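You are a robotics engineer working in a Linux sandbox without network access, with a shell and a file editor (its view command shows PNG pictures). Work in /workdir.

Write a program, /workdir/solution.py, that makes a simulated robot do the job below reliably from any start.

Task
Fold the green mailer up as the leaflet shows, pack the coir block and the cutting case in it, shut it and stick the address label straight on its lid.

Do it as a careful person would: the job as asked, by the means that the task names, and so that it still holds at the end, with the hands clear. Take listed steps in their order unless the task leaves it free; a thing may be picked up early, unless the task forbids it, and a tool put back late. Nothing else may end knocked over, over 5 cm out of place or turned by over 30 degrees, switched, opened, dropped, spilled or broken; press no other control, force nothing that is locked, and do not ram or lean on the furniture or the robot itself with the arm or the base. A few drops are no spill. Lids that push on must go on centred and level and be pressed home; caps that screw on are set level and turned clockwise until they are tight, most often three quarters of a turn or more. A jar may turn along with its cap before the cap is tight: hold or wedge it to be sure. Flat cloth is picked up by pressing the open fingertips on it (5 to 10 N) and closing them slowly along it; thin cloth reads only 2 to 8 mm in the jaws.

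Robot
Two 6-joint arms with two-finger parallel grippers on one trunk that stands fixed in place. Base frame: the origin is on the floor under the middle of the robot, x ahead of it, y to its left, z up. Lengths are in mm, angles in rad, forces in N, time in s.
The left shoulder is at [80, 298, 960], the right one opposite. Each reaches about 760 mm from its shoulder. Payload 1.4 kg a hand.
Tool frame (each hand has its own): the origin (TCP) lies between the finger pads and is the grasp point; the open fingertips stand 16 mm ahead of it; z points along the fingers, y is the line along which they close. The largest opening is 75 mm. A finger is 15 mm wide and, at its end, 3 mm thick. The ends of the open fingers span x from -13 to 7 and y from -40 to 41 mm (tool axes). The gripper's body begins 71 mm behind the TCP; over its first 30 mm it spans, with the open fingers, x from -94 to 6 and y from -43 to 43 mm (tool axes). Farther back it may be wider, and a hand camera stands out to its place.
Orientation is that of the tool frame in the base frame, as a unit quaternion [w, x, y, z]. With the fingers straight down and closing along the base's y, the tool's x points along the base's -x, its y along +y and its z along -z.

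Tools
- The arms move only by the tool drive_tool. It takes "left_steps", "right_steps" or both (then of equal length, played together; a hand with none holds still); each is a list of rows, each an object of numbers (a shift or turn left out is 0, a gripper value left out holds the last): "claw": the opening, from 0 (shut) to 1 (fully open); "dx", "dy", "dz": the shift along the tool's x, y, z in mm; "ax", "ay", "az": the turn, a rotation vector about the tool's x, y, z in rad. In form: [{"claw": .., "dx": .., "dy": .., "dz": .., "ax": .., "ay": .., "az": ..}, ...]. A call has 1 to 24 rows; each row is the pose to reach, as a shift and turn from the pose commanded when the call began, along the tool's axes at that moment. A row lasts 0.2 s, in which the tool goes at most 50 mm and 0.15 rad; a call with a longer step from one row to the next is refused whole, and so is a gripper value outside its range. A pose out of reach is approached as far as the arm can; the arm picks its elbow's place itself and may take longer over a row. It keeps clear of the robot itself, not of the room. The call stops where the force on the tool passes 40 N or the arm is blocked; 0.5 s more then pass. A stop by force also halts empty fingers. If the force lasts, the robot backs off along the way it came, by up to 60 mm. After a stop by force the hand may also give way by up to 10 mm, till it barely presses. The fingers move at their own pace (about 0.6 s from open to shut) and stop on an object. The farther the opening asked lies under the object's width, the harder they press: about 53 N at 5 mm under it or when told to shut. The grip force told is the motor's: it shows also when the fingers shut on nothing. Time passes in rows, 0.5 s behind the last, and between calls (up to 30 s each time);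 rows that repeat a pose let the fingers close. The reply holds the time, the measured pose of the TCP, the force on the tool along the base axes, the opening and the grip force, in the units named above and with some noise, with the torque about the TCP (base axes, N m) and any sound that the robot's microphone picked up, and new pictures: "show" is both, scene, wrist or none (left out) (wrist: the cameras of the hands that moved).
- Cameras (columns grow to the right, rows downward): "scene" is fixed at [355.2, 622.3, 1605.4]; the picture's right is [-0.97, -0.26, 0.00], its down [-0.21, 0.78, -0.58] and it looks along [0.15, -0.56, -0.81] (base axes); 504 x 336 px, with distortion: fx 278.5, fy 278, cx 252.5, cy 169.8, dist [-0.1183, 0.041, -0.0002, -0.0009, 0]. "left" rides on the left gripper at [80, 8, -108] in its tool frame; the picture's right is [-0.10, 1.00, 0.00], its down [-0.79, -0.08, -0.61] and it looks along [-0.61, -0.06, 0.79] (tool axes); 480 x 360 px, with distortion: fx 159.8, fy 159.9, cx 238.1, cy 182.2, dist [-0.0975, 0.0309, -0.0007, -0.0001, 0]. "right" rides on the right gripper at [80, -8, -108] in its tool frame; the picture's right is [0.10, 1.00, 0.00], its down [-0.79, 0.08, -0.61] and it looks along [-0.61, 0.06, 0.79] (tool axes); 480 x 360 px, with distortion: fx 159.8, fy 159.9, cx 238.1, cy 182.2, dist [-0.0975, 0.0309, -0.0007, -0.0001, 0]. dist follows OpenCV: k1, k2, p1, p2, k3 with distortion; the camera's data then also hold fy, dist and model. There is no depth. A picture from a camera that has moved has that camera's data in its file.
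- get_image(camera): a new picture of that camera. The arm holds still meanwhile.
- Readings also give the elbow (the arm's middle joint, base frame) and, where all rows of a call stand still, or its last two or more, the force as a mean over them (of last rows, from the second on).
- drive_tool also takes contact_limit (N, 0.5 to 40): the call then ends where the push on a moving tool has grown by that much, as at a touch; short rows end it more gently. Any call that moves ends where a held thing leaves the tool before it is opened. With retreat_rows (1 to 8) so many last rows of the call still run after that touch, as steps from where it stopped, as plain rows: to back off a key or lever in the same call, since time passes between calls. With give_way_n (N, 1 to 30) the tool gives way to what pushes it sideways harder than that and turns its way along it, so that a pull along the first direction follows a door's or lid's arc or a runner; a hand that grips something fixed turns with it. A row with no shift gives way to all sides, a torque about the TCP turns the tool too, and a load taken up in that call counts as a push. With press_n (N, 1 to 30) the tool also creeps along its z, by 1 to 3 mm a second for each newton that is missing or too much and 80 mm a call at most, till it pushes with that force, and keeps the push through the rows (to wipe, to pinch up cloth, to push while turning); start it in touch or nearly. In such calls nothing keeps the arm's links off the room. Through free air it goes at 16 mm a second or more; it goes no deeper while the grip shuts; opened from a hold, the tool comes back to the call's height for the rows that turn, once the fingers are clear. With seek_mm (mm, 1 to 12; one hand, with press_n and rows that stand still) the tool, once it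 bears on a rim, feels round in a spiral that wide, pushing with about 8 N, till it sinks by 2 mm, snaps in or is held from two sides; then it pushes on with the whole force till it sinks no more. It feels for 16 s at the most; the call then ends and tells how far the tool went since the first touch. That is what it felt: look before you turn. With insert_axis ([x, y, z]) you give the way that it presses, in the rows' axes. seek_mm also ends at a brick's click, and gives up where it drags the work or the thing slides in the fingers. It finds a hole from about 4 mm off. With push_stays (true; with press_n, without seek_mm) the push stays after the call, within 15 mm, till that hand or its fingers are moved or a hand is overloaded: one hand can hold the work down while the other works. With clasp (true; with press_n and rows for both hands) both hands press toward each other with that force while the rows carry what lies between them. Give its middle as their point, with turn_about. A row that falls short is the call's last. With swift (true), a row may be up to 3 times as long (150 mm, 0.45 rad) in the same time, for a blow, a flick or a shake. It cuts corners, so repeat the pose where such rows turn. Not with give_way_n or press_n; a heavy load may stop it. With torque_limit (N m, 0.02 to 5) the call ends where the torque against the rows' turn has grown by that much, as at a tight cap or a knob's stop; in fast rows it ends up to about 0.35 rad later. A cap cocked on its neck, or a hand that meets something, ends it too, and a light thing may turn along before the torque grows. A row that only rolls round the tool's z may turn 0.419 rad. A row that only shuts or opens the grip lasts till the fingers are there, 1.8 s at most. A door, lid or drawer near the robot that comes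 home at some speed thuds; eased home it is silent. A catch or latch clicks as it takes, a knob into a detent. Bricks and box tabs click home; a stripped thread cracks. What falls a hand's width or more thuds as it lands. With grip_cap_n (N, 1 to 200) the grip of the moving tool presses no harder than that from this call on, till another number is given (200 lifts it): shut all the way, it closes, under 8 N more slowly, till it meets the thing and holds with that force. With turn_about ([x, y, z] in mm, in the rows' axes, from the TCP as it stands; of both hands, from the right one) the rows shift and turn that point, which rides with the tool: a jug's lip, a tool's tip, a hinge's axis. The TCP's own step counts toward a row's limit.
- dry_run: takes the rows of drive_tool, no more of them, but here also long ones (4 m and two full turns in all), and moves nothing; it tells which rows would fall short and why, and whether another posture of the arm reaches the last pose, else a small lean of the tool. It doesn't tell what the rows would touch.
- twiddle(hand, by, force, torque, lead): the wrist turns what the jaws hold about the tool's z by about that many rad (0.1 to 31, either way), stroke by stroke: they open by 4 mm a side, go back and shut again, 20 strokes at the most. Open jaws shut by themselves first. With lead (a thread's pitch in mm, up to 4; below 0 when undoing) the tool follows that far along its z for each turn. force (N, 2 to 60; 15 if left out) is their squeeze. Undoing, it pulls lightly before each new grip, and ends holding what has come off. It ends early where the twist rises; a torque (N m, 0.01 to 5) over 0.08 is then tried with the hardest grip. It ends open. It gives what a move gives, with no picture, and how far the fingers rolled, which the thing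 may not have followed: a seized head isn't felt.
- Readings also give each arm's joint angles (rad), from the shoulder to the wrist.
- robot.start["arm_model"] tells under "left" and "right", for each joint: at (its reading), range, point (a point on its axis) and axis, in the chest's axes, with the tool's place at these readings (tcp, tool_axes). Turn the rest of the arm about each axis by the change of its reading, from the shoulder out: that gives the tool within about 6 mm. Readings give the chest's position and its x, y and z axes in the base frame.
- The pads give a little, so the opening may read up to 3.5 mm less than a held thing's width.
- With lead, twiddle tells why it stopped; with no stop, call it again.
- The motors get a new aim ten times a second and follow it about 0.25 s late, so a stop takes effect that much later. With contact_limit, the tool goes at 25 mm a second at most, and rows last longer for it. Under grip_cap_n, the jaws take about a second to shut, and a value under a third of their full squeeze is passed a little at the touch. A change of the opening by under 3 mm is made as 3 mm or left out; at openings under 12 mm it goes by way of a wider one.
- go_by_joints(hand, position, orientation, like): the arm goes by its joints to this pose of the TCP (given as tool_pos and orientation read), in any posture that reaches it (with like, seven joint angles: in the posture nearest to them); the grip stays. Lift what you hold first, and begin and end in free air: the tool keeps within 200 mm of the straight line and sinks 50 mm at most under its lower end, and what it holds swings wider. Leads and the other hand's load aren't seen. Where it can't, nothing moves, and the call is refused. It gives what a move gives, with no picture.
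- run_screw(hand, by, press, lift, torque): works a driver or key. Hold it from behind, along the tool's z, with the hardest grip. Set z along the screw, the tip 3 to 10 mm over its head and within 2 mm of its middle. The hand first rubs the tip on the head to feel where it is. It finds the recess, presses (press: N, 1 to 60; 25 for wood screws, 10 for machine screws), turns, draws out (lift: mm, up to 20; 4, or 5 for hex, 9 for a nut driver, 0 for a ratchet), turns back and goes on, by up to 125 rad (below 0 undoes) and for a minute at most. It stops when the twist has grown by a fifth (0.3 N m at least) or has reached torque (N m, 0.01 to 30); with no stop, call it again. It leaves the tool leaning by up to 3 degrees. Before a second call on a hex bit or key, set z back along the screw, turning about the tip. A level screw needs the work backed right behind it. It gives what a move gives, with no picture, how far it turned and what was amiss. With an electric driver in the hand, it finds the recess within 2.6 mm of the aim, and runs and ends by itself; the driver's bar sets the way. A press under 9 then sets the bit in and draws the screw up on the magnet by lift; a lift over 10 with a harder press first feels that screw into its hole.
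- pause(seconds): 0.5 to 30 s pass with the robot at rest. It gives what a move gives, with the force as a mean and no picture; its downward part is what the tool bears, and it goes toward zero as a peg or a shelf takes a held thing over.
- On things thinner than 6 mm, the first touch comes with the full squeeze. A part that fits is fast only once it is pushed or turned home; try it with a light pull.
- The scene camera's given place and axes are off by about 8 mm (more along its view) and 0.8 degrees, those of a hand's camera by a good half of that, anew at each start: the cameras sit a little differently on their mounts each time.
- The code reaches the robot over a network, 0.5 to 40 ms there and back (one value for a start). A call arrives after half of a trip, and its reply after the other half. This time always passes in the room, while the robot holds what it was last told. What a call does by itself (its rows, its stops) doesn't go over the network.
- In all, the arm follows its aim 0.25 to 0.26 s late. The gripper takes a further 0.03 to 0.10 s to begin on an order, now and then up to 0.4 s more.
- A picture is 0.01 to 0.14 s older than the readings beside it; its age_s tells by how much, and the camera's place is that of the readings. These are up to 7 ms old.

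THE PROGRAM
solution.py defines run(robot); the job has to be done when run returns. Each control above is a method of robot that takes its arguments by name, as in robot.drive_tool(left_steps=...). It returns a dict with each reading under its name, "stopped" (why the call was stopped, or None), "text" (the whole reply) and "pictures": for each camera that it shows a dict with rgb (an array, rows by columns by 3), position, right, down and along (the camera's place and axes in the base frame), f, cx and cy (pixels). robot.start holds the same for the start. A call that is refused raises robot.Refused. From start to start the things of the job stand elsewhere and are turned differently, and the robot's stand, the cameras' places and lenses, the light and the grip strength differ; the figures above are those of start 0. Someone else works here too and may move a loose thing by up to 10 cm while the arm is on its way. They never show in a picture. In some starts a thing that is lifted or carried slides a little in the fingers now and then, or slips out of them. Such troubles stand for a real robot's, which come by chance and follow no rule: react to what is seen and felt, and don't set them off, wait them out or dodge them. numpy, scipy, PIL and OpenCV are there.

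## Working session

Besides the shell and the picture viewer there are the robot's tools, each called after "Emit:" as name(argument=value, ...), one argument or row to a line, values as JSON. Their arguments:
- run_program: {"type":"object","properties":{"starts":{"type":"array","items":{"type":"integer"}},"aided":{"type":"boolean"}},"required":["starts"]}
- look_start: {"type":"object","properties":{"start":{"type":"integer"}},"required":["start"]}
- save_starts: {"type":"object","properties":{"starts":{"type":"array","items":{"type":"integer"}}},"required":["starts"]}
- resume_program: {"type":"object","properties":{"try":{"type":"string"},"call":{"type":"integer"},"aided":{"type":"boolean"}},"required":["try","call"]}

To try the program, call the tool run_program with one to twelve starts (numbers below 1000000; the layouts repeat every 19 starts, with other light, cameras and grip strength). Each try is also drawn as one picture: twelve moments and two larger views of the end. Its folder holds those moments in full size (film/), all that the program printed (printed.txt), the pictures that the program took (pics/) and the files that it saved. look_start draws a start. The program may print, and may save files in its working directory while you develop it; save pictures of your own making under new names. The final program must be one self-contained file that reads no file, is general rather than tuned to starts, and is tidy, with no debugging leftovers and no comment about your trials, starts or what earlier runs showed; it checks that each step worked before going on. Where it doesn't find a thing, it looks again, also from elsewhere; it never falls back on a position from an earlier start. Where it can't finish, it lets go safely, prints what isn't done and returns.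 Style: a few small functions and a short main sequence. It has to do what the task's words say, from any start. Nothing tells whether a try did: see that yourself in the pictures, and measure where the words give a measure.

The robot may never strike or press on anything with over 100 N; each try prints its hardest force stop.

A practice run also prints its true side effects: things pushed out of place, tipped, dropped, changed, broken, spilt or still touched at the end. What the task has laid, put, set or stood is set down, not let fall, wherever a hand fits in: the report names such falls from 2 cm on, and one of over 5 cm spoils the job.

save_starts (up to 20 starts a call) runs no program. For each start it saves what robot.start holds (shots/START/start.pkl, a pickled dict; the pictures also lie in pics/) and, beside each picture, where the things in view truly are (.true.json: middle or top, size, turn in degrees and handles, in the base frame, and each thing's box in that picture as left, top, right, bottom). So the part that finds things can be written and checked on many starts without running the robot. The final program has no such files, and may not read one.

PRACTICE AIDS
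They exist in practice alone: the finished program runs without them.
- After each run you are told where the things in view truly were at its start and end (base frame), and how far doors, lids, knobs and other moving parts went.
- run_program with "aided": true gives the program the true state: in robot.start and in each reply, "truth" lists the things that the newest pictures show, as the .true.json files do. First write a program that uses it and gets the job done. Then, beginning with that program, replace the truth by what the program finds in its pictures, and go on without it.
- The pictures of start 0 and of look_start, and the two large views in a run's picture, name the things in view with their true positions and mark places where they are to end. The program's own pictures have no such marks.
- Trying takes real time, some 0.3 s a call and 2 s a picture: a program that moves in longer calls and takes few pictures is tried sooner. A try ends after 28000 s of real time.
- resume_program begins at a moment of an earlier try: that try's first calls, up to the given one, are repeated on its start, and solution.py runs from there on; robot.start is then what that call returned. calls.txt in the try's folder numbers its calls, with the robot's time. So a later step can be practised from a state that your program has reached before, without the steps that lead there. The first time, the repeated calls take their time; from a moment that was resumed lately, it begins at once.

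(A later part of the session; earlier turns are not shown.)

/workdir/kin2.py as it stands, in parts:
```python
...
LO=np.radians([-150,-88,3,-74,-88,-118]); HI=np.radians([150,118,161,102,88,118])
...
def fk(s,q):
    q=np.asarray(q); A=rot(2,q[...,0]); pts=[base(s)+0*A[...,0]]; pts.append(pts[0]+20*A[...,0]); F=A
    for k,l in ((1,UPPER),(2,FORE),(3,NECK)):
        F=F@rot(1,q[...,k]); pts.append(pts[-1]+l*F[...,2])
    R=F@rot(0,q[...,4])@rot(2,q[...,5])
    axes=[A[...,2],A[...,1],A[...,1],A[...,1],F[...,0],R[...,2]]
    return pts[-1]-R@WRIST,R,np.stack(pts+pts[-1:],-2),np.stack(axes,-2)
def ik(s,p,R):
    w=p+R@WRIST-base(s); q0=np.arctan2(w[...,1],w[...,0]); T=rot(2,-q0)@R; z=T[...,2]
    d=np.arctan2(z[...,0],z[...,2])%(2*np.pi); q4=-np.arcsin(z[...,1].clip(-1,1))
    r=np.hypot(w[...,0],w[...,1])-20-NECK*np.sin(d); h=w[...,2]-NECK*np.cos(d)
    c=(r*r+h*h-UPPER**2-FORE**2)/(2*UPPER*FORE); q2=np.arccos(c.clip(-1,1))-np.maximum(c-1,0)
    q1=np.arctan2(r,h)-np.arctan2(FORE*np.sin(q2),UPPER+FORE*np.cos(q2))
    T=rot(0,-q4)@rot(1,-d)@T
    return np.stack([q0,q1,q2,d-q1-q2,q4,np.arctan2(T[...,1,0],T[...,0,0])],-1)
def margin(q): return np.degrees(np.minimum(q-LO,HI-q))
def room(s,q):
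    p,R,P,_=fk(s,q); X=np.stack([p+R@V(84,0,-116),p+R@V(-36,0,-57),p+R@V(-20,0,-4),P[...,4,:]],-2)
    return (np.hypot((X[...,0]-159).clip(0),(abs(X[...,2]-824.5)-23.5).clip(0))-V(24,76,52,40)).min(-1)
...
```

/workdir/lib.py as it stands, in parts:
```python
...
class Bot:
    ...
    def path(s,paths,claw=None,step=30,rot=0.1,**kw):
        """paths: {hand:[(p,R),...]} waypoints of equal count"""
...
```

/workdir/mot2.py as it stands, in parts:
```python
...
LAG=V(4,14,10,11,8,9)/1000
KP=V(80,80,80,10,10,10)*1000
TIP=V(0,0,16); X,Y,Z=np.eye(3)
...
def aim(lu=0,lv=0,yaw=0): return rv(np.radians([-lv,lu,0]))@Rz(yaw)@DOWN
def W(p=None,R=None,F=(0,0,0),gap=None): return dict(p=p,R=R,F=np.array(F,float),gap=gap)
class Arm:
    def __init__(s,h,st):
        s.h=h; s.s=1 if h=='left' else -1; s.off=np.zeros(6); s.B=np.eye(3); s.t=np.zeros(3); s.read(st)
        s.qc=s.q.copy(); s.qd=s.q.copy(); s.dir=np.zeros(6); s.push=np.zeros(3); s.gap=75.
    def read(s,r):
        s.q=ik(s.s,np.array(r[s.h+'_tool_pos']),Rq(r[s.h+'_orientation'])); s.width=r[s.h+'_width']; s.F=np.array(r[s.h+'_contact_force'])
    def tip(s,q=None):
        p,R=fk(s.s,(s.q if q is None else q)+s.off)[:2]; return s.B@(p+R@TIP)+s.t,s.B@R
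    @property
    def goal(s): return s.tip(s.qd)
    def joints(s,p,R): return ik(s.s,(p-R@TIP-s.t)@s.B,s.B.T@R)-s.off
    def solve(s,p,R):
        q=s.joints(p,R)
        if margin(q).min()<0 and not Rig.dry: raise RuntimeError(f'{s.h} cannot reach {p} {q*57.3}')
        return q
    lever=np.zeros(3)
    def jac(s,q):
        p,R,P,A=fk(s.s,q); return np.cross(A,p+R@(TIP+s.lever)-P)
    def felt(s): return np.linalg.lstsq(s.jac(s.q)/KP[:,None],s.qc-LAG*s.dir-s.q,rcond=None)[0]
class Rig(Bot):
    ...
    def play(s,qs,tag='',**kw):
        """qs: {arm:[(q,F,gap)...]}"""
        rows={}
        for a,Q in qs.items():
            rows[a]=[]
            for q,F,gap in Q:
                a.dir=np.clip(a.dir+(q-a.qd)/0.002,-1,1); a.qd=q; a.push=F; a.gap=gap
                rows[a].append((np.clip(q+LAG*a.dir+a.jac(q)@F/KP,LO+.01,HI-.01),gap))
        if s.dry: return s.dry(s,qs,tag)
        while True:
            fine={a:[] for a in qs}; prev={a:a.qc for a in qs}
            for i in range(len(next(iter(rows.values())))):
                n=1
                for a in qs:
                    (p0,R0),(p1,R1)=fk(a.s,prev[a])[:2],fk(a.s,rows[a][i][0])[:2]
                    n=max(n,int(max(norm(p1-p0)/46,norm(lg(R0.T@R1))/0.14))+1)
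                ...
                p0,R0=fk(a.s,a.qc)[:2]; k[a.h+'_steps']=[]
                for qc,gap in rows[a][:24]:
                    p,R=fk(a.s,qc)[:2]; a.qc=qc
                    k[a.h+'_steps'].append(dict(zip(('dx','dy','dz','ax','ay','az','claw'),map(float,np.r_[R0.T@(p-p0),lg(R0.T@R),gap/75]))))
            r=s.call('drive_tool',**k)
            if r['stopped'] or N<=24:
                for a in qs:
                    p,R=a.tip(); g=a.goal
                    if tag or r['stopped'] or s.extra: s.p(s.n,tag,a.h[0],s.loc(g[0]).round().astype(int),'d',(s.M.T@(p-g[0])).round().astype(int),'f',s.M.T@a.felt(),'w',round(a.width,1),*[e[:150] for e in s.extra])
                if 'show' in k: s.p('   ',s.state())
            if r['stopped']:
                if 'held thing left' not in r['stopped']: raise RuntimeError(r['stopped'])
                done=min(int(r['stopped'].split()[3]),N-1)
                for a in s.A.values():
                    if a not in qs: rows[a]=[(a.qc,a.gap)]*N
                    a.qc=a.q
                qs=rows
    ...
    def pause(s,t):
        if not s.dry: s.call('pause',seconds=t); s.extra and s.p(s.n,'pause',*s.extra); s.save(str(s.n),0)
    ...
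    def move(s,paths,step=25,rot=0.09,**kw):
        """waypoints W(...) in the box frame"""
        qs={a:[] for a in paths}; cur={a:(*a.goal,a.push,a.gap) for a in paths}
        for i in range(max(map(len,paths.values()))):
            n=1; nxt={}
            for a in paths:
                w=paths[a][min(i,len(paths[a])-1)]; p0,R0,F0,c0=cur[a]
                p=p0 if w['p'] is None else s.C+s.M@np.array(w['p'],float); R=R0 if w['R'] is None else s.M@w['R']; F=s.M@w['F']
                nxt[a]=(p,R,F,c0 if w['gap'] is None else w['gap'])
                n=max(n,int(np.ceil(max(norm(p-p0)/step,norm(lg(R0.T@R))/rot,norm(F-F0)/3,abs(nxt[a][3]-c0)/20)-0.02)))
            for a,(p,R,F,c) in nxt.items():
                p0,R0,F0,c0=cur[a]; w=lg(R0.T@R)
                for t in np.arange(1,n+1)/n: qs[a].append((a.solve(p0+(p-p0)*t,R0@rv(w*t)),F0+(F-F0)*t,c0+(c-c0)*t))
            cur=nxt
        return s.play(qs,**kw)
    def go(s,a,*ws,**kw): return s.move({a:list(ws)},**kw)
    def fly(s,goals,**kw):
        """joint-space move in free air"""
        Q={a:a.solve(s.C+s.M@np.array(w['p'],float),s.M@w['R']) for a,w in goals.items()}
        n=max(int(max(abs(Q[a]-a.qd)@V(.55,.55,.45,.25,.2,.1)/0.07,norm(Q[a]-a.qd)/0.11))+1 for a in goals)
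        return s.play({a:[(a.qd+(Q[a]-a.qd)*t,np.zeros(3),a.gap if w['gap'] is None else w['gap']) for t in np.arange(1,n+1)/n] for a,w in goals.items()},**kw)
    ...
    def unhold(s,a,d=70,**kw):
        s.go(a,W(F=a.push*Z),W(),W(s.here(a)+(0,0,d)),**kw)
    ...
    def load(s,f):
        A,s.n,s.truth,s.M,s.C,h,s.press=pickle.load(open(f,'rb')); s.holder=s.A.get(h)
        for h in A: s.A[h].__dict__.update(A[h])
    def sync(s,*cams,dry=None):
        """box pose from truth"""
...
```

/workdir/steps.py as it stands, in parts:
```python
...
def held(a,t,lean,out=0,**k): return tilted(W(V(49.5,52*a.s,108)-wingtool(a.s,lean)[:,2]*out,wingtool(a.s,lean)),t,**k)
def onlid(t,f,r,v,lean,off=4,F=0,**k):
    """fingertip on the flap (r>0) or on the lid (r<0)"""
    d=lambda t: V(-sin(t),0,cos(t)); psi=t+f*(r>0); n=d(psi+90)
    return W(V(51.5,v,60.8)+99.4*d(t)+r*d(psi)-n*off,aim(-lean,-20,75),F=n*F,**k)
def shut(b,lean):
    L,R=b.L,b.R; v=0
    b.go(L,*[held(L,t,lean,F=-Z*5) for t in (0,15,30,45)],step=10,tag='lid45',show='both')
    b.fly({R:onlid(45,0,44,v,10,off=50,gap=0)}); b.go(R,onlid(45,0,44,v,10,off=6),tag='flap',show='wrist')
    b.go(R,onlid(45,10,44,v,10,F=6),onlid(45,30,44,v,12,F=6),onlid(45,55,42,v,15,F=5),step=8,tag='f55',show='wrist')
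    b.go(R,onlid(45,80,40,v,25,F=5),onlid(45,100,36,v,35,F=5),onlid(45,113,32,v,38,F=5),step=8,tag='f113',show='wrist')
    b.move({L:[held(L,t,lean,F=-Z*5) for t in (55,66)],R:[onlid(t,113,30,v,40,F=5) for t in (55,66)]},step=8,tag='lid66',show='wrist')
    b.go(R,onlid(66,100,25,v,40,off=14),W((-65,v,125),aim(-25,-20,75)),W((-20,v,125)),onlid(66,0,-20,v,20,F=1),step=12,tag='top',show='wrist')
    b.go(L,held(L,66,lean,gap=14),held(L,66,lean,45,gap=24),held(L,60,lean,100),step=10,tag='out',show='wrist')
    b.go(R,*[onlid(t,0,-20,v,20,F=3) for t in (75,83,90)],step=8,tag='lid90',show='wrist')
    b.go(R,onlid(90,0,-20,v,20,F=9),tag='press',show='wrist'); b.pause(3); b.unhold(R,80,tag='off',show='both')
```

View /workdir/tmp/c.png

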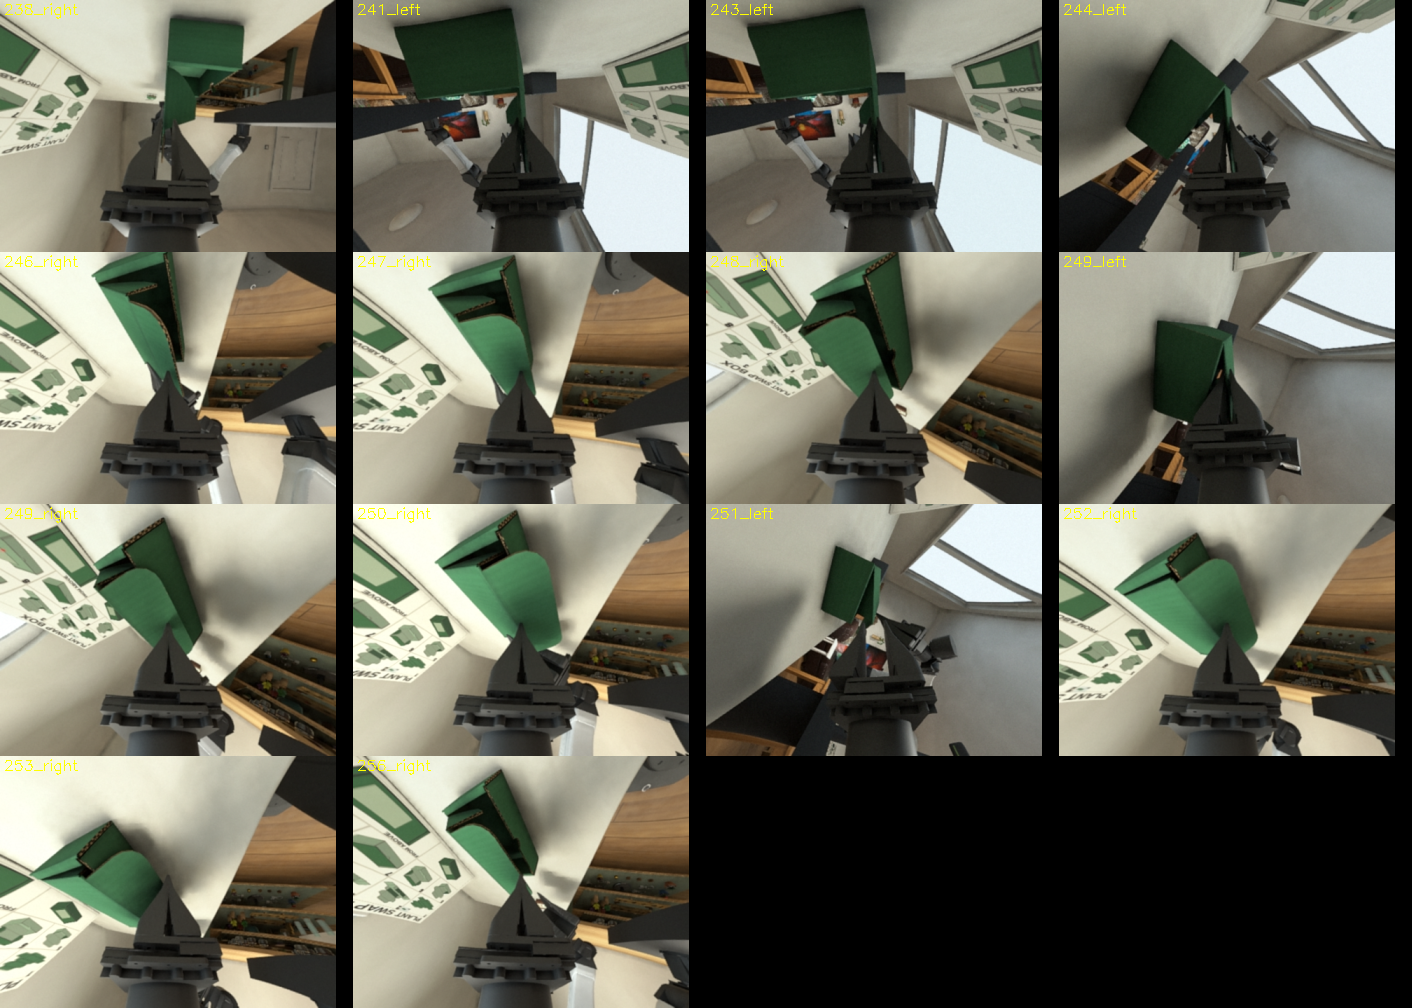

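```bash
cd /workdir
python3 - <<'EOF'
import re
s=open('mot2.py').read()
s=s.replace("def W(p=None,R=None,F=(0,0,0),gap=None): return dict(p=p,R=R,F=np.array(F,float),gap=gap)","def W(p=None,R=None,F=(0,0,0),gap=None,T=(0,0,0)): return dict(p=p,R=R,F=np.array(F,float),gap=gap,T=np.array(T,float))")
s=s.replace("    lever=np.zeros(3)\n","    lever=np.zeros(3); T=np.zeros(3)\n")
s=s.replace("""            for q,F,gap in Q:
                a.dir=np.clip(a.dir+(q-a.qd)/0.002,-1,1); a.qd=q; a.push=F; a.gap=gap
                rows[a].append((np.clip(q+LAG*a.dir+a.jac(q)@F/KP,LO+.01,HI-.01),gap))""","""            for q,F,gap,*T in Q:
                a.dir=np.clip(a.dir+(q-a.qd)/0.002,-1,1); a.qd=q; a.push=F; a.gap=gap; a.T=T[0] if T else np.zeros(3)
                rows[a].append((np.clip(q+LAG*a.dir+(a.jac(q)@F+fk(a.s,q)[3]@a.T)/KP,LO+.01,HI-.01),gap))""")
s=s.replace("cur={a:(*a.goal,a.push,a.gap) for a in paths}","cur={a:(*a.goal,a.push,a.gap,a.T) for a in paths}")
s=s.replace("p0,R0,F0,c0=cur[a]\n","p0,R0,F0,c0,T0=cur[a]\n").replace("nxt[a]=(p,R,F,c0 if w['gap'] is None else w['gap'])","nxt[a]=(p,R,F,c0 if w['gap'] is None else w['gap'],s.M@w['T'])")
s=s.replace("for a,(p,R,F,c) in nxt.items():\n                p0,R0,F0,c0=cur[a]","for a,(p,R,F,c,T) in nxt.items():\n                p0,R0,F0,c0,T0=cur[a]").replace("F0+(F-F0)*t,c0+(c-c0)*t))","F0+(F-F0)*t,c0+(c-c0)*t,T0+(T-T0)*t))")
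s=s.replace("'f',s.M.T@a.felt(),'w'","'r',np.degrees(s.M.T@lg(R@g[1].T)).round().astype(int),'f',s.M.T@a.felt(),'w'")
open('mot2.py','w').write(s)
s=open('steps.py').read()
i=s.index('def shut(')
s=s[:i]+'''def both(b,states,lean,v,**k):
    """states: (lid, flap, r, hand lean, force)"""
    Ls,Rs=[],[]
    for t,f,r,ln,F in states:
        w=onlid(t,f,r,v,ln,F=F); h=held(b.L,t,lean); back=-w['F']*V(1,1,0)
        h['F']=back-Z*4; h['T']=np.cross(w['p']-h['p'],back)*V(0,0,1); Ls.append(h); Rs.append(w)
    b.move({b.L:Ls,b.R:Rs},step=8,show='wrist',**k)
def shut(b,lean):
    L,R=b.L,b.R; v=0
    b.go(L,*[held(L,t,lean,F=-Z*5) for t in (0,15,30,45)],step=10,tag='lid45')
    b.fly({R:onlid(45,0,44,v,10,off=50,gap=0)}); b.go(R,onlid(45,0,44,v,10,off=6),tag='flap')
    both(b,[(45,10,44,10,6),(45,30,44,12,6),(45,55,42,15,6)],lean,v,tag='f55')
    both(b,[(42,80,40,25,6),(40,100,36,32,6),(40,116,34,36,6)],lean,v,tag='f113')
    both(b,[(50,116,32,38,6),(57,116,30,40,6)],lean,v,tag='lid57')
    both(b,[(67,116,28,40,6)],lean,v,tag='lid66')
    b.move({L:[held(L,67,lean,F=-Z*4)],R:[onlid(67,100,25,v,40,off=14)]},tag='free',show='wrist')
    b.go(R,W((-65,v,125),aim(-25,-20,75)),W((-20,v,125)),onlid(66,0,-30,v,10,F=2),step=12,tag='top',show='wrist')
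    b.go(L,held(L,66,lean,gap=14),held(L,66,lean,45,gap=24),held(L,60,lean,100),step=10,tag='out',show='wrist')
    b.go(R,*[onlid(t,0,-30,v,10,F=4) for t in (75,83,90)],step=8,tag='lid90',show='wrist')
    b.go(R,onlid(90,0,-30,v,10,F=8),tag='press',show='wrist'); b.pause(5); b.unhold(R,80,tag='off',show='both')
'''
open('steps.py','w').write(s)
EOF
cat > solution.py <<'EOF'
import sys
sys.path.insert(0,'/workdir')
from steps import *
def run(robot):
    b=Rig(robot); b.load('/workdir/runs/063_start0/184.pkl'); L,R=b.L,b.R
    b.ang=dict(front=88,back=90,**{s+k:90 for s in 'LR' for k in('outer','top','inner','fear','bear')}); b.skip=('Rwing','Lwing','lid','flap')
    b.sync("left"); shut(b,70)
EOF
./dry.py | cut -c1-160
```

```text
lid45    gap  203 | l [17 52 93] low 41 mar 18(j4)
         gap   46 | r [-15   0 198] low 187 mar 26(j3)
flap     gap   41 | r [-46   0 166] low 231 mar 33(j3)
f55      gap   34 | l [17 52 93] low 41 mar 26(j4) | r [-61   0 128] low 187 mar 40(j3)
f113     gap   24 | l [20 52 96] low 41 mar 25(j4) | r [-30   0 108] low 138 mar 63(j3)
lid57    gap   23 | l [11 52 85] low 39 mar 19(j3) near 12 fin-/Ltop | r [-39   0  86] low 109 mar 60(j2)
lid66    gap   20 | l [ 7 52 77] low 39 mar 5(j3) near 4 fin-/Louter | r [-43   0  71] low 95 mar 59(j2) near 9 tip+/front
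free     gap   21 | l [ 7 52 77] low 39 mar 5(j3) near 4 fin-/Louter | r [-59   0  78] low 98 mar 56(j2) near 10 tip-/front
top      gap   28 | r [-10   0  93] low 120 mar 48(j3)
out      gap   41 | l [-20 146 100] low 39 mar 6(j3) near 2 fin-/Ltop
lid90    gap   66 | r [-18   0  65] low 130 mar 49(j3)
press    gap   66 | r [-18   0  65] low 130 mar 54(j3)
off      gap   66 | r [-18   0 145] low 130 mar 39(j3)
```

Emit:
resume_program(
  try="063_start0",
  call=184,
  aided=true,
)

```text
start 0: the program ran to its end; ended at 398 s after 15 calls; force stops 0; side effects: none; picture: runs/064_start0/film.png
truly, at the start (base frame, mm): green mailer middle [463.0, 121.0, 736.0], turned -82.0 degrees; coir block middle [461.0, 426.0, 743.0], turned -86.0 degrees; green mailer inside top [467.0, 121.0, 738.0], turned -82.0 degrees; cutting case middle [566.0, 416.0, 743.0], turned 76.0 degrees; address label middle [530.0, -239.0, 810.0], turned -115.0 degrees; green mailer right front ear middle [399.0, -3.0, 736.0], turned to -0.0 degrees (shut 90.0, open 0.0); green mailer front wall middle [383.0, 110.0, 736.0], turned to 0.0 degrees (shut 90.0, open 0.0); green mailer right outer wall middle [480.0, -3.0, 736.0], turned to -0.0 degrees (shut 90.0, open 0.0); green mailer left front ear middle [369.0, 224.0, 736.0], turned to -0.0 degrees (shut 90.0, open 0.0); green mailer right wall top middle [484.0, -36.0, 736.0], turned to -0.0 degrees (shut 90.0, open 0.0); green mailer right inner wall middle [488.0, -68.0, 736.0], turned to -0.0 degrees (shut 90.0, open 0.0); green mailer left wall top middle [442.0, 278.0, 736.0], turned to -0.0 degrees (shut 90.0, open 0.0); green mailer left inner wall middle [438.0, 310.0, 736.0], turned to -0.0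 degrees (shut 90.0, open 0.0); green mailer left outer wall middle [446.0, 245.0, 736.0], turned to -0.0 degrees (shut 90.0, open 0.0); green mailer right back ear middle [557.0, 18.0, 736.0], turned to 0.0 degrees (shut 90.0, open 0.0); green mailer left back ear middle [527.0, 245.0, 736.0], turned to 0.0 degrees (shut 90.0, open 0.0)
truly, at the end (base frame, mm): green mailer middle [488.0, 4.0, 736.0], turned -80.0 degrees; coir block middle [461.0, 426.0, 743.0], turned -86.0 degrees; cutting case middle [566.0, 416.0, 743.0], turned 76.0 degrees; address label middle [530.0, -239.0, 810.0], turned -115.0 degrees; green mailer left wall top middle [472.0, 96.0, 796.0], turned to 87.9 degrees (shut 90.0, open 0.0); green mailer left outer wall middle [471.0, 99.0, 766.0], turned to 89.5 degrees (shut 90.0, open 0.0); green mailer left inner wall middle [472.0, 92.0, 767.0], turned to 91.4 degrees (shut 90.0, open 0.0); green mailer lid middle [488.0, 4.0, 793.0], turned to 91.5 degrees (shut 90.0, open 0.0); green mailer left lid wing middle [475.0, 83.0, 772.0], turned to 103.3 degrees (shut 90.0, open 0.0); green mailer front wall middle [437.0, -5.0, 766.0], turned to 89.3 degrees (shut 90.0, open 0.0); green mailer tuck flap middle [440.0, -4.0, 765.0], turned to 88.0 degrees (shut 90.0, open 0.0); green mailer right wall top middle [504.0, -87.0, 796.0], turned to 80.8 degrees (shut 90.0, open 0.0); green mailer right lid wing middle [503.0, -74.0, 772.0], turned to 103.3 degrees (shut 90.0, open 0.0); green mailer back wall middle [538.0, 13.0, 766.0], turned to 91.2 degrees (shut 90.0, open 0.0); green mailer right inner wall middle [504.0, -83.0, 768.0], turned to 98.4 degrees (shut 90.0, open 0.0); green mailer right front ear middle [476.0, -92.0, 765.0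], turned to 89.4 degrees (shut 90.0, open 0.0)
truly, parts that move: green mailer right front ear turns from 90 (shut) to 0 (open) degrees: -0 at the start, -0 to 89.4 on the way, 89.4 at the end; green mailer front wall turns from 90 (shut) to 0 (open) degrees: 0 at the start, 0 to 89.4 on the way, 89.3 at the end; green mailer right outer wall turns from 90 (shut) to 0 (open) degrees: -0 at the start, -0 to 89.6 on the way, 89.6 at the end; green mailer left front ear turns from 90 (shut) to 0 (open) degrees: -0 at the start, -0 to 89.4 on the way, 89.4 at the end; green mailer right wall top turns from 90 (shut) to 0 (open) degrees: -0 at the start, -0 to 80.8 on the way, 80.8 at the end; green mailer right inner wall turns from 90 (shut) to 0 (open) degrees: -0 at the start, -0 to 98.4 on the way, 98.4 at the end; green mailer left wall top turns from 90 (shut) to 0 (open) degrees: -0 at the start, -0 to 87.9 on the way, 87.9 at the end; green mailer left inner wall turns from 90 (shut) to 0 (open) degrees: -0 at the start, -0 to 91.5 on the way, 91.4 at the end
```

```bash
cd /workdir && ./ll ; ./sheet.py last right 4 0.7
```

```text
/workdir/runs/064_start0
185 pic left Llid wing:172 Rlid wing:104 | box [487 3 738] 2.0 tilt 1
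sync [486.7 2.6 735. ] 2.3
186 lid45 l [17 52 93] d [1 4 -5] r [1 1 1] f [-0.4 -0.4 -3.8] w 6.3
188 flap r [-46 0 166] d [2 0 -1] r [0 -1 0] f [-0.5 0.1 0.4] w 0.0
189 f55 l [17 52 93] d [-1 2 -9] r [2 -2 0] f [-3.4 1.6 -2.6] w 6.6
189 f55 r [-61 0 128] d [-2 -4 -3] r [-1 0 0] f [0.7 0.4 -5.4] w 0.0
 Llid wing:172 tuck flap:44 lid:49 Rlid wing:103 | box [488 3 736] 4.0 tilt 0
190 f113 l [20 52 96] d [-4 1 -6] r [1 1 -1] f [-6.1 -0.2 -2. ] w 6.3
190 f113 r [-30 0 108] d [2 -8 -3] r [-1 0 -1] f [3.9 0.5 -1.3] w 0.0
 Llid wing:172 tuck flap:115 lid:40 Rlid wing:103 | box [489 1 736] 7.0 tilt 0
191 lid57 l [11 52 85] d [-6 1 -6] r [1 1 -1] f [-5.4 -1.7 -3. ] w 5.9
191 lid57 r [-39 0 86] d [2 -6 -2] r [-1 0 -1] f [4.7 0.2 0.4] w 0.0
 Llid wing:172 tuck flap:116 lid:56 Rlid wing:103 | box [488 2 736] 9.0 tilt 0
192 lid66 l [7 52 77] d [-7 1 -6] r [1 1 -1] f [-4.9 -2.3 -3.3] w 5.9
192 lid66 r [-43 0 71] d [2 -7 -3] r [-1 0 -1] f [3.7 0.2 2. ] w 0.0
 Llid wing:172 tuck flap:116 lid:66 Rlid wing:103 | box [488 2 736] 10.0 tilt 0
193 free l [7 52 77] d [-3 3 -5] r [1 0 0] f [1.9 -2.3 -4.2] w 5.9
193 free r [-59 0 78] d [0 -1 2] r [0 0 0] f [1.2 0.2 -1.1] w 0.0
 Llid wing:172 tuck flap:105 lid:66 Rlid wing:103 | box [489 3 736] 10.0 tilt 0
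194 top r [-10 0 93] d [-8 -3 1] r [0 2 0] f [0.6 0.4 -3.1] w 0.0
 Llid wing:172 lid:67 tuck flap:104 Rlid wing:103 | box [489 3 736] 10.0 tilt 0
195 out l [-20 146 100] d [-3 2 -5] r [1 0 0] f [0.8 -1.3 0.6] w 25.1
 lid:67 tuck flap:104 Llid wing:103 Rlid wing:103 | box [488 5 736] 10.0 tilt 0
196 lid90 r [-18 0 65] d [-7 -2 -6] r [-1 2 0] f [0.7 0.1 -3.2] w 0.0
 lid:92 tuck flap:88 Rlid wing:103 Llid wing:103 | box [488 4 736] 10.0 tilt 0
197 press r [-18 0 65] d [-8 -2 -7] r [-1 2 0] f [0.2 -0.2 -6.6] w 0.0
 lid:92 tuck flap:88 Rlid wing:103 Llid wing:103 | box [488 4 736] 10.0 tilt 0
199 off r [-18 0 145] d [-3 1 -2] r [0 0 0] f [0.2 0.1 0.2] w 0.0
 lid:92 Llid wing:103 tuck flap:88 Rlid wing:103 | box [488 4 736] 10.0 tilt 0
/workdir/runs/064_start0 9
```

View /workdir/tmp/c.png

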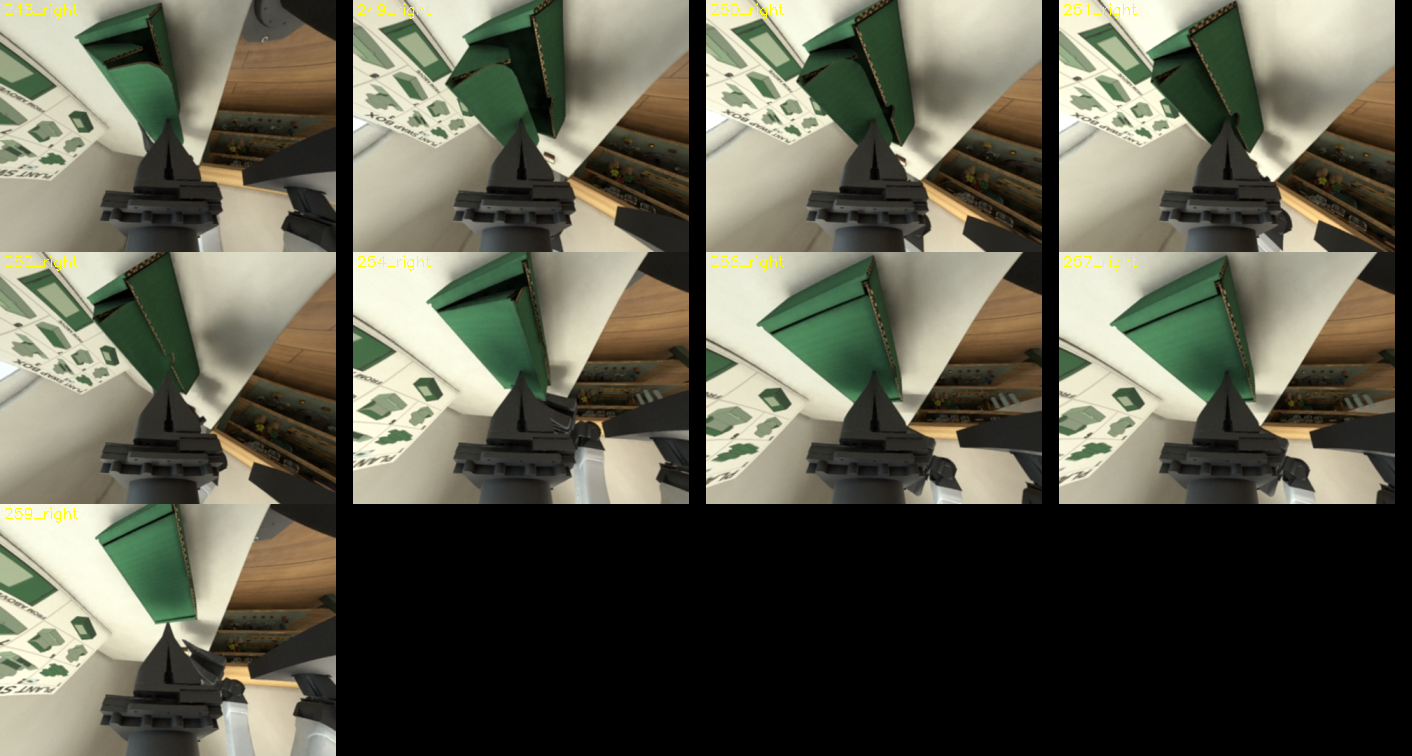

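```bash
cd /workdir
cat > solution.py <<'EOF'
import sys
sys.path.insert(0,'/workdir')
from steps import *
def run(robot):
    b=Rig(robot); b.load('/workdir/runs/064_start0/199.pkl'); L,R=b.L,b.R
    b.M=np.eye(3); b.C=V(530,-239,810)
    b.fly({L:W((-200,560,100),aim(-10,0,0))})
    b.M=Rz(-25)
    for p,Rr in (((20,0,70),aim(-10,0,0)),((-60,0,25),aim(-45,0,0)),((-70,0,-10),aim(-70,0,90)),((-70,0,-10),aim(-70,0,-90)),((-10,75,15),aim(-30,50,60))):
        b.fly({R:W(p,Rr,gap=75)},show='wrist',tag='look')
    b.p([t for t in b.truth.values() if 'label' in t['name']])
EOF
./dry.py | cut -c1-160; python3 - <<'EOF'
import json,glob
for n in range(19):
    T={}
    for f in glob.glob(f'/workdir/shots/{n}/pics/*.true.json'):
        j=json.load(open(f))
        for t in (j if isinstance(j,list) else j.get('things',j.get('truth'))): T[t['name']]=t
    l=T.get('address label'); f=T.get('label feeder')
    if n==0: print(l,f)
    print(n,l and (l['centre'],l['yaw']),f and (f['centre'],f['yaw']))
EOF
```

```text
         gap   79 | l [-200  560  100] low 37 mar 19(j4)
look     gap  110 | r [20  0 70] low 212 mar 17(j3)
look     gap  289 | r [-60   0  25] low 108 mar 20(j3)
look     gap  217 | r [-70   0 -10] low 51 mar 33(j4)
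look     gap  220 | r [-70   0 -10] low -36 mar 5(j5)
look     gap  227 | r [-90 -42  14] low -93 mar -50(j2)
{'name': 'address label', 'centre': [530.0, -239.0, 810.0], 'size': [100.0, 70.0, 0.0], 'yaw': -115.0, 'tilt': 0, 'foot_top_z': [810.0, 811.0], 'box': [78, 222, 113, 239]} None
0 ([530.0, -239.0, 810.0], -115.0) None
1 ([519.0, -181.0, 810.0], -115.0) None
2 ([283.0, -281.0, 810.0], -100.0) None
3 ([489.0, -334.0, 810.0], -73.0) ([535.0, -320.0, 772.0], -73.0)
4 ([378.0, -250.0, 810.0], -98.0) ([426.0, -257.0, 772.0], -98.0)
5 ([350.0, -298.0, 810.0], -76.0) ([397.0, -287.0, 772.0], -76.0)
6 ([423.0, -266.0, 810.0], -103.0) ([470.0, -277.0, 772.0], -103.0)
7 ([472.0, -315.0, 810.0], -74.0) ([519.0, -302.0, 772.0], -74.0)
8 ([529.0, -189.0, 810.0], -125.0) None
9 ([329.0, -313.0, 810.0], -102.0) ([376.0, -323.0, 772.0], -102.0)
10 ([463.0, -340.0, 810.0], -95.0) ([511.0, -344.0, 772.0], -95.0)
11 ([457.0, -289.0, 810.0], -53.0) None
12 ([502.0, -316.0, 810.0], -115.0) None
13 ([433.0, -247.0, 810.0], -113.0) None
14 ([434.0, -366.0, 810.0], -96.0) None
15 ([342.0, -303.0, 810.0], -108.0) ([387.0, -318.0, 772.0], -108.0)
16 ([543.0, -332.0, 810.0], -60.0) None
17 ([409.0, -416.0, 810.0], -103.0) ([456.0, -427.0, 772.0], -103.0)
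18 ([438.0, -247.0, 810.0], -93.0) None
```

```bash
cd /workdir && cat > solution.py <<'EOF'
import sys
sys.path.insert(0,'/workdir')
from steps import *
def run(robot):
    b=Rig(robot); b.load('/workdir/runs/064_start0/199.pkl'); L,R=b.L,b.R
    b.M=np.eye(3); b.C=V(530,-239,810)
    b.fly({L:W((-200,560,130),aim(-10,0,0))})
    b.M=Rz(-25)
    for p,Rr in (((20,0,70),aim(-10,0,0)),((40,0,20),aim(-10,0,0)),((-60,0,20),aim(-45,0,0)),((-70,0,-5),aim(-70,0,90))):
        b.fly({R:W(p,Rr,gap=75)},show='wrist',tag='look')
    b.p([t for t in b.truth.values() if 'label' in t['name']])
EOF
./dry.py | cut -c1-160
```

```text
         gap   78 | l [-200  560  130] low 40 mar 19(j4)
look     gap   95 | r [20  0 70] low 212 mar 17(j3)
look     gap  332 | r [40  0 20] low 170 mar 20(j3)
look     gap  294 | r [-60   0  20] low 103 mar 25(j3)
look     gap  222 | r [-70   0  -5] low 56 mar 33(j4)
```

Emit:
resume_program(
  try="064_start0",
  call=199,
  aided=true,
)

```text
start 0: the program ran to its end; ended at 419 s after 6 calls; force stops 0; side effects: none; picture: runs/065_start0/film.png
truly, at the start (base frame, mm): green mailer middle [463.0, 121.0, 736.0], turned -82.0 degrees; coir block middle [461.0, 426.0, 743.0], turned -86.0 degrees; green mailer inside top [467.0, 121.0, 738.0], turned -82.0 degrees; cutting case middle [566.0, 416.0, 743.0], turned 76.0 degrees; address label middle [530.0, -239.0, 810.0], turned -115.0 degrees; green mailer right front ear middle [399.0, -3.0, 736.0], turned to -0.0 degrees (shut 90.0, open 0.0); green mailer front wall middle [383.0, 110.0, 736.0], turned to 0.0 degrees (shut 90.0, open 0.0); green mailer right outer wall middle [480.0, -3.0, 736.0], turned to -0.0 degrees (shut 90.0, open 0.0); green mailer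 left front ear middle [369.0, 224.0, 736.0], turned to -0.0 degrees (shut 90.0, open 0.0); green mailer right wall top middle [484.0, -36.0, 736.0], turned to -0.0 degrees (shut 90.0, open 0.0); green mailer right inner wall middle [488.0, -68.0, 736.0], turned to -0.0 degrees (shut 90.0, open 0.0); green mailer left wall top middle [442.0, 278.0, 736.0], turned to -0.0 degrees (shut 90.0, open 0.0); green mailer left inner wall middle [438.0, 310.0, 736.0], turned to -0.0 degrees (shut 90.0, open 0.0); green mailer left outer wall middle [446.0, 245.0, 736.0], turned to -0.0 degrees (shut 90.0, open 0.0); green mailer right back ear middle [557.0, 18.0, 736.0], turned to 0.0 degrees (shut 90.0, open 0.0); green mailer left back ear middle [527.0, 245.0, 736.0], turned to 0.0 degrees (shut 90.0, open 0.0)
truly, at the end (base frame, mm): green mailer middle [488.0, 4.0, 736.0], turned -80.0 degrees; coir block middle [461.0, 426.0, 743.0], turned -86.0 degrees; cutting case middle [566.0, 416.0, 743.0], turned 76.0 degrees; address label middle [530.0, -239.0, 810.0], turned -115.0 degrees; green mailer right wall top middle [504.0, -87.0, 796.0], turned to 80.8 degrees (shut 90.0, open 0.0); green mailer right outer wall middle [505.0, -90.0, 766.0], turned to 89.6 degrees (shut 90.0, open 0.0); green mailer right inner wall middle [504.0, -83.0, 768.0], turned to 98.4 degrees (shut 90.0, open 0.0); label feeder middle [573.0, -259.0, 772.0], turned -115.0 degrees; green mailer right lid wing middle [503.0, -74.0, 772.0], turned to 103.3 degrees (shut 90.0, open 0.0); green mailer front wall middle [437.0, -5.0, 766.0], turned to 89.3 degrees (shut 90.0, open 0.0); green mailer tuck flap middle [440.0, -4.0, 765.0], turned to 88.0 degrees (shut 90.0, open 0.0); green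 mailer lid middle [488.0, 4.0, 793.0], turned to 91.5 degrees (shut 90.0, open 0.0); green mailer back wall middle [538.0, 13.0, 766.0], turned to 91.1 degrees (shut 90.0, open 0.0); green mailer left lid wing middle [475.0, 83.0, 772.0], turned to 103.3 degrees (shut 90.0, open 0.0); green mailer left wall top middle [472.0, 96.0, 796.0], turned to 87.9 degrees (shut 90.0, open 0.0); green mailer left outer wall middle [471.0, 99.0, 766.0], turned to 89.5 degrees (shut 90.0, open 0.0)
truly, parts that move: green mailer right front ear turns from 90 (shut) to 0 (open) degrees: -0 at the start, -0 to 89.4 on the way, 89.4 at the end; green mailer front wall turns from 90 (shut) to 0 (open) degrees: 0 at the start, 0 to 89.4 on the way, 89.3 at the end; green mailer right outer wall turns from 90 (shut) to 0 (open) degrees: -0 at the start, -0 to 89.6 on the way, 89.6 at the end; green mailer left front ear turns from 90 (shut) to 0 (open) degrees: -0 at the start, -0 to 89.4 on the way, 89.4 at the end; green mailer right wall top turns from 90 (shut) to 0 (open) degrees: -0 at the start, -0 to 80.8 on the way, 80.8 at the end; green mailer right inner wall turns from 90 (shut) to 0 (open) degrees: -0 at the start, -0 to 98.4 on the way, 98.4 at the end; green mailer left wall top turns from 90 (shut) to 0 (open) degrees: -0 at the start, -0 to 87.9 on the way, 87.9 at the end; green mailer left inner wall turns from 90 (shut) to 0 (open) degrees: -0 at the start, -0 to 91.5 on the way, 91.4 at the end
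```

```bash
cd /workdir && cat runs/065*/log.txt | cut -c1-600 ; ./sheet.py last right 2 1.5 260
```

```text
202 look r [20  0 70] d [-1  0  0] r [0 0 0] f [-0.4 -0.1  0.1] w 74.6
    Rwall top:81 Router:90 Rinner:98 Rlid wing:103 lid:92 back:91 tuck flap:88 front:89 Lwall top:88 Louter:90 Llid wing:103 | box [488   4 736] 10.0 tilt 0
203 look r [40  0 20] d [ 1  0 -1] r [0 0 0] f [-0.5  0.   0.4] w 74.6
    Rwall top:81 Router:90 Rinner:98 Rlid wing:103 lid:92 back:91 tuck flap:88 front:89 Lwall top:88 Louter:90 Llid wing:103 | box [488   4 736] 10.0 tilt 0
204 look r [-60   0  20] d [0 0 0] r [0 0 0] f [-0.1 -0.  -0.1] w 74.6
    Rwall top:81 Rfront ear:89 Router:90 Rinner:98 Rlid wing:103 front:89 lid:92 tuck flap:88 back:91 Llid wing:103 Lwall top:88 | box [488   4 736] 10.0 tilt 0
205 look r [-70   0  -5] d [-1 -1 -1] r [-1  0  0] f [ 0.3 -0.  -0.1] w 74.6
    Rwall top:81 Router:90 Rinner:98 Rlid wing:103 front:89 tuck flap:88 lid:92 back:91 Llid wing:103 Lwall top:88 Louter:90 | box [488   4 736] 10.0 tilt 0
[{'name': 'address label', 'centre': [530.0, -239.0, 810.0], 'size': [100.0, 70.0, 0.0], 'yaw': -115.0, 'tilt': 0, 'foot_top_z': [810.0, 811.0]}, {'name': 'label feeder', 'centre': [573.0, -259.0, 772.0], 'size': [120.0, 118.0, 75.0], 'yaw': -115.0, 'tilt': 0, 'foot_top_z': [735.0, 810.0]}]
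/workdir/runs/065_start0 5
```

View /workdir/tmp/c.png

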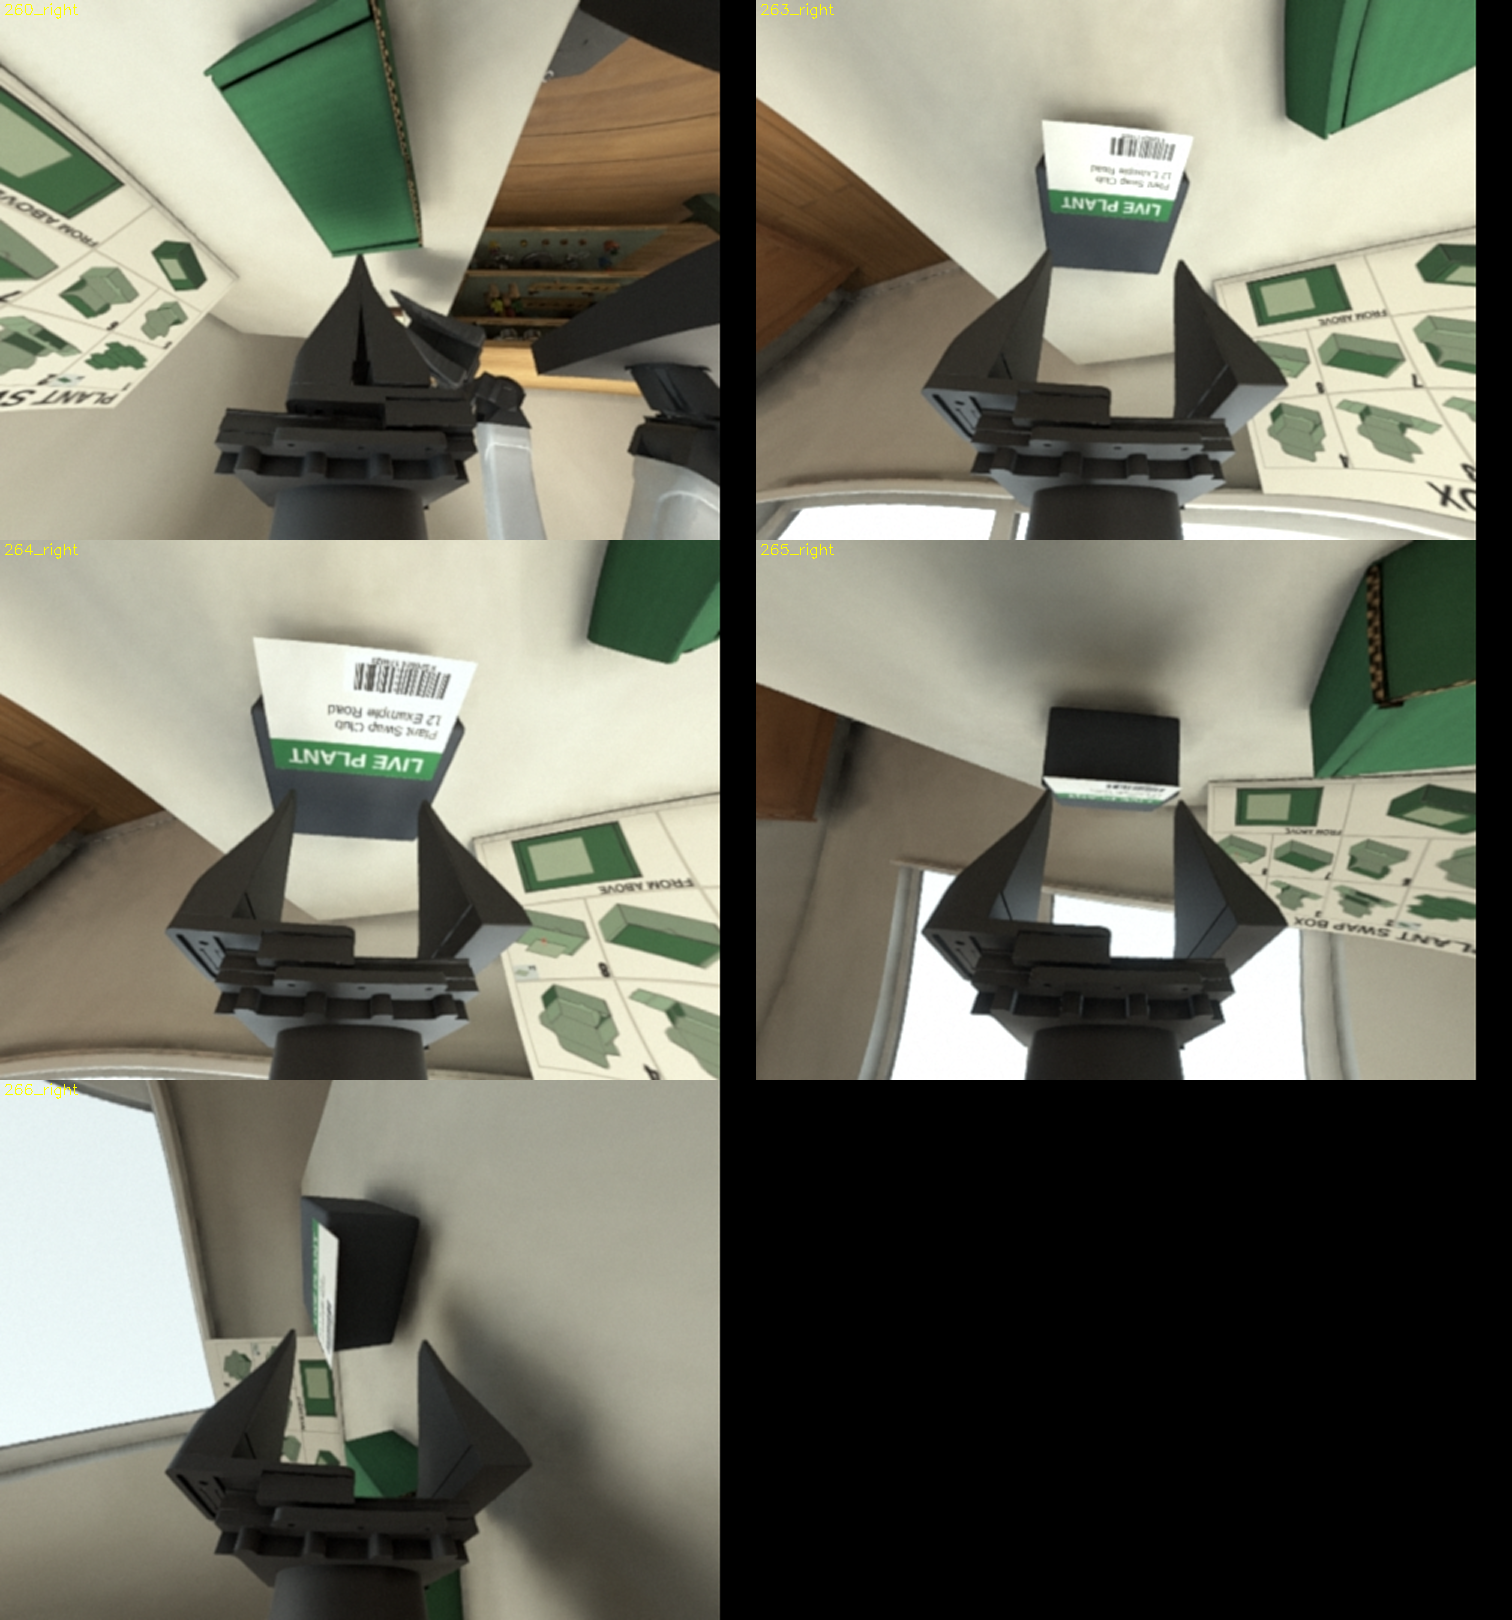

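```bash
cd /workdir
cat > tmp/l1.py <<'EOF'
import sys; sys.path.insert(0,'/workdir')
from mot2 import *
import json,glob
for n in range(19):
    T={}
    for f in glob.glob(f'/workdir/shots/{n}/pics/*.true.json'):
        j=json.load(open(f))
        for t in (j if isinstance(j,list) else j.get('things',j.get('truth'))): T[t['name']]=t
    l=T['address label']; C=V(*l['centre']); M=Rz(l['yaw']+90); o=f"{n:2d} {C[:2].astype(int)} {l['yaw']+90:4.0f}"
    for s in(-1,1):
        o+=' | '
        for h in(-90,-60,-30,0,30,60,90):
            p=C+M@V(-23,-40*np.sign(h)*(abs(h)>40),0); best='  .'
            for pitch in range(0,65,5):
                ok=[]
                for roll in(90,-90):
                    R=M@Rz(h)@aim(pitch-90,0,roll); q=ik(s,p-R@TIP,R)
                    if margin(q).min()>6 and room(s,q)>10: ok.append(roll)
                if ok: best=f'{pitch:2d}'+('*' if len(ok)==2 else '+' if ok[0]>0 else '-'); break
            o+=best+' '
    print(o)
EOF
python3 tmp/l1.py
```

```text
 0 [ 530 -239]  -25 |   .   . 10+ 10+ 20* 15- 10-  |   .  0*  0*  0*  0+   .   . 
 1 [ 519 -181]  -25 |   .   . 10+  5+ 20+ 15-  5-  |   .  0*  0*  0*  0+   .   . 
 2 [ 283 -281]  -10 | 35+ 35+ 45+   .   . 40- 35-  |  0+ 35+   .   .   .   .   . 
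 3 [ 489 -334]   17 | 10+ 10+ 25* 20-  5- 40-   .  |  0*  0*   .   .   .   .   . 
 4 [ 378 -250]   -8 | 45+ 20+ 10+ 35+ 40- 10- 10+  |  0+  5+  5+   .   .   .   . 
 5 [ 350 -298]   14 | 10- 35+ 45+ 45- 30- 10+ 40-  |  0+ 30-   .   .   .   .   . 
 6 [ 423 -266]  -13 | 55+ 25+  5+ 25+ 30-  5- 15-  |  0*  0*  0*  0*   .   .   . 
 7 [ 472 -315]   16 | 15+  5+ 25+ 20-  5- 30-   .  |  0*  0*  0+   .   .   .   . 
 8 [ 529 -189]  -35 |   .   . 35+  5+ 15+ 20-  5-  |   .  0-  0*  0*  0*   .   . 
 9 [ 329 -313]  -12 | 35+  5- 35+ 55+ 45- 35- 15+  |  0*  0+ 35+   .   .   .   . 
10 [ 463 -340]   -5 | 40+ 10+ 15+ 30* 15- 10- 45-  |  0-  0*  0+   .   .   .   . 
11 [ 457 -289]   37 | 10+ 20+ 25- 10- 10- 55-   .  |  0*  0*   .   .   .   .   . 
12 [ 502 -316]  -25 |   . 45+  5+ 15+ 25* 10- 10-  |   .  0-  0*  0+   .   .   . 
13 [ 433 -247]  -23 |   . 45+ 10+ 15+ 30* 15- 10-  |  0-  0*  0*  0*  0+   .   . 
14 [ 434 -366]   -6 | 35+ 10+ 20+ 30* 15- 10- 45-  |  0-  0*  0+   .   .   .   . 
15 [ 342 -303]  -18 | 40+ 15- 30+ 45+ 50- 35-  5+  |  0*  0+ 30*   .   .   .   . 
16 [ 543 -332]   30 |  5+ 15+ 20* 10- 10-   .   .  |  0*  0+   .   .   .   .   . 
17 [ 409 -416]  -13 | 30+ 10+ 20+ 30- 15- 10- 45-  |  5-  0*   .   .   .   .   . 
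18 [ 438 -247]   -3 | 50+ 15+ 10+ 25+ 25- 10- 25-  |  0*  0+  0*  0+   .   .   . 
```

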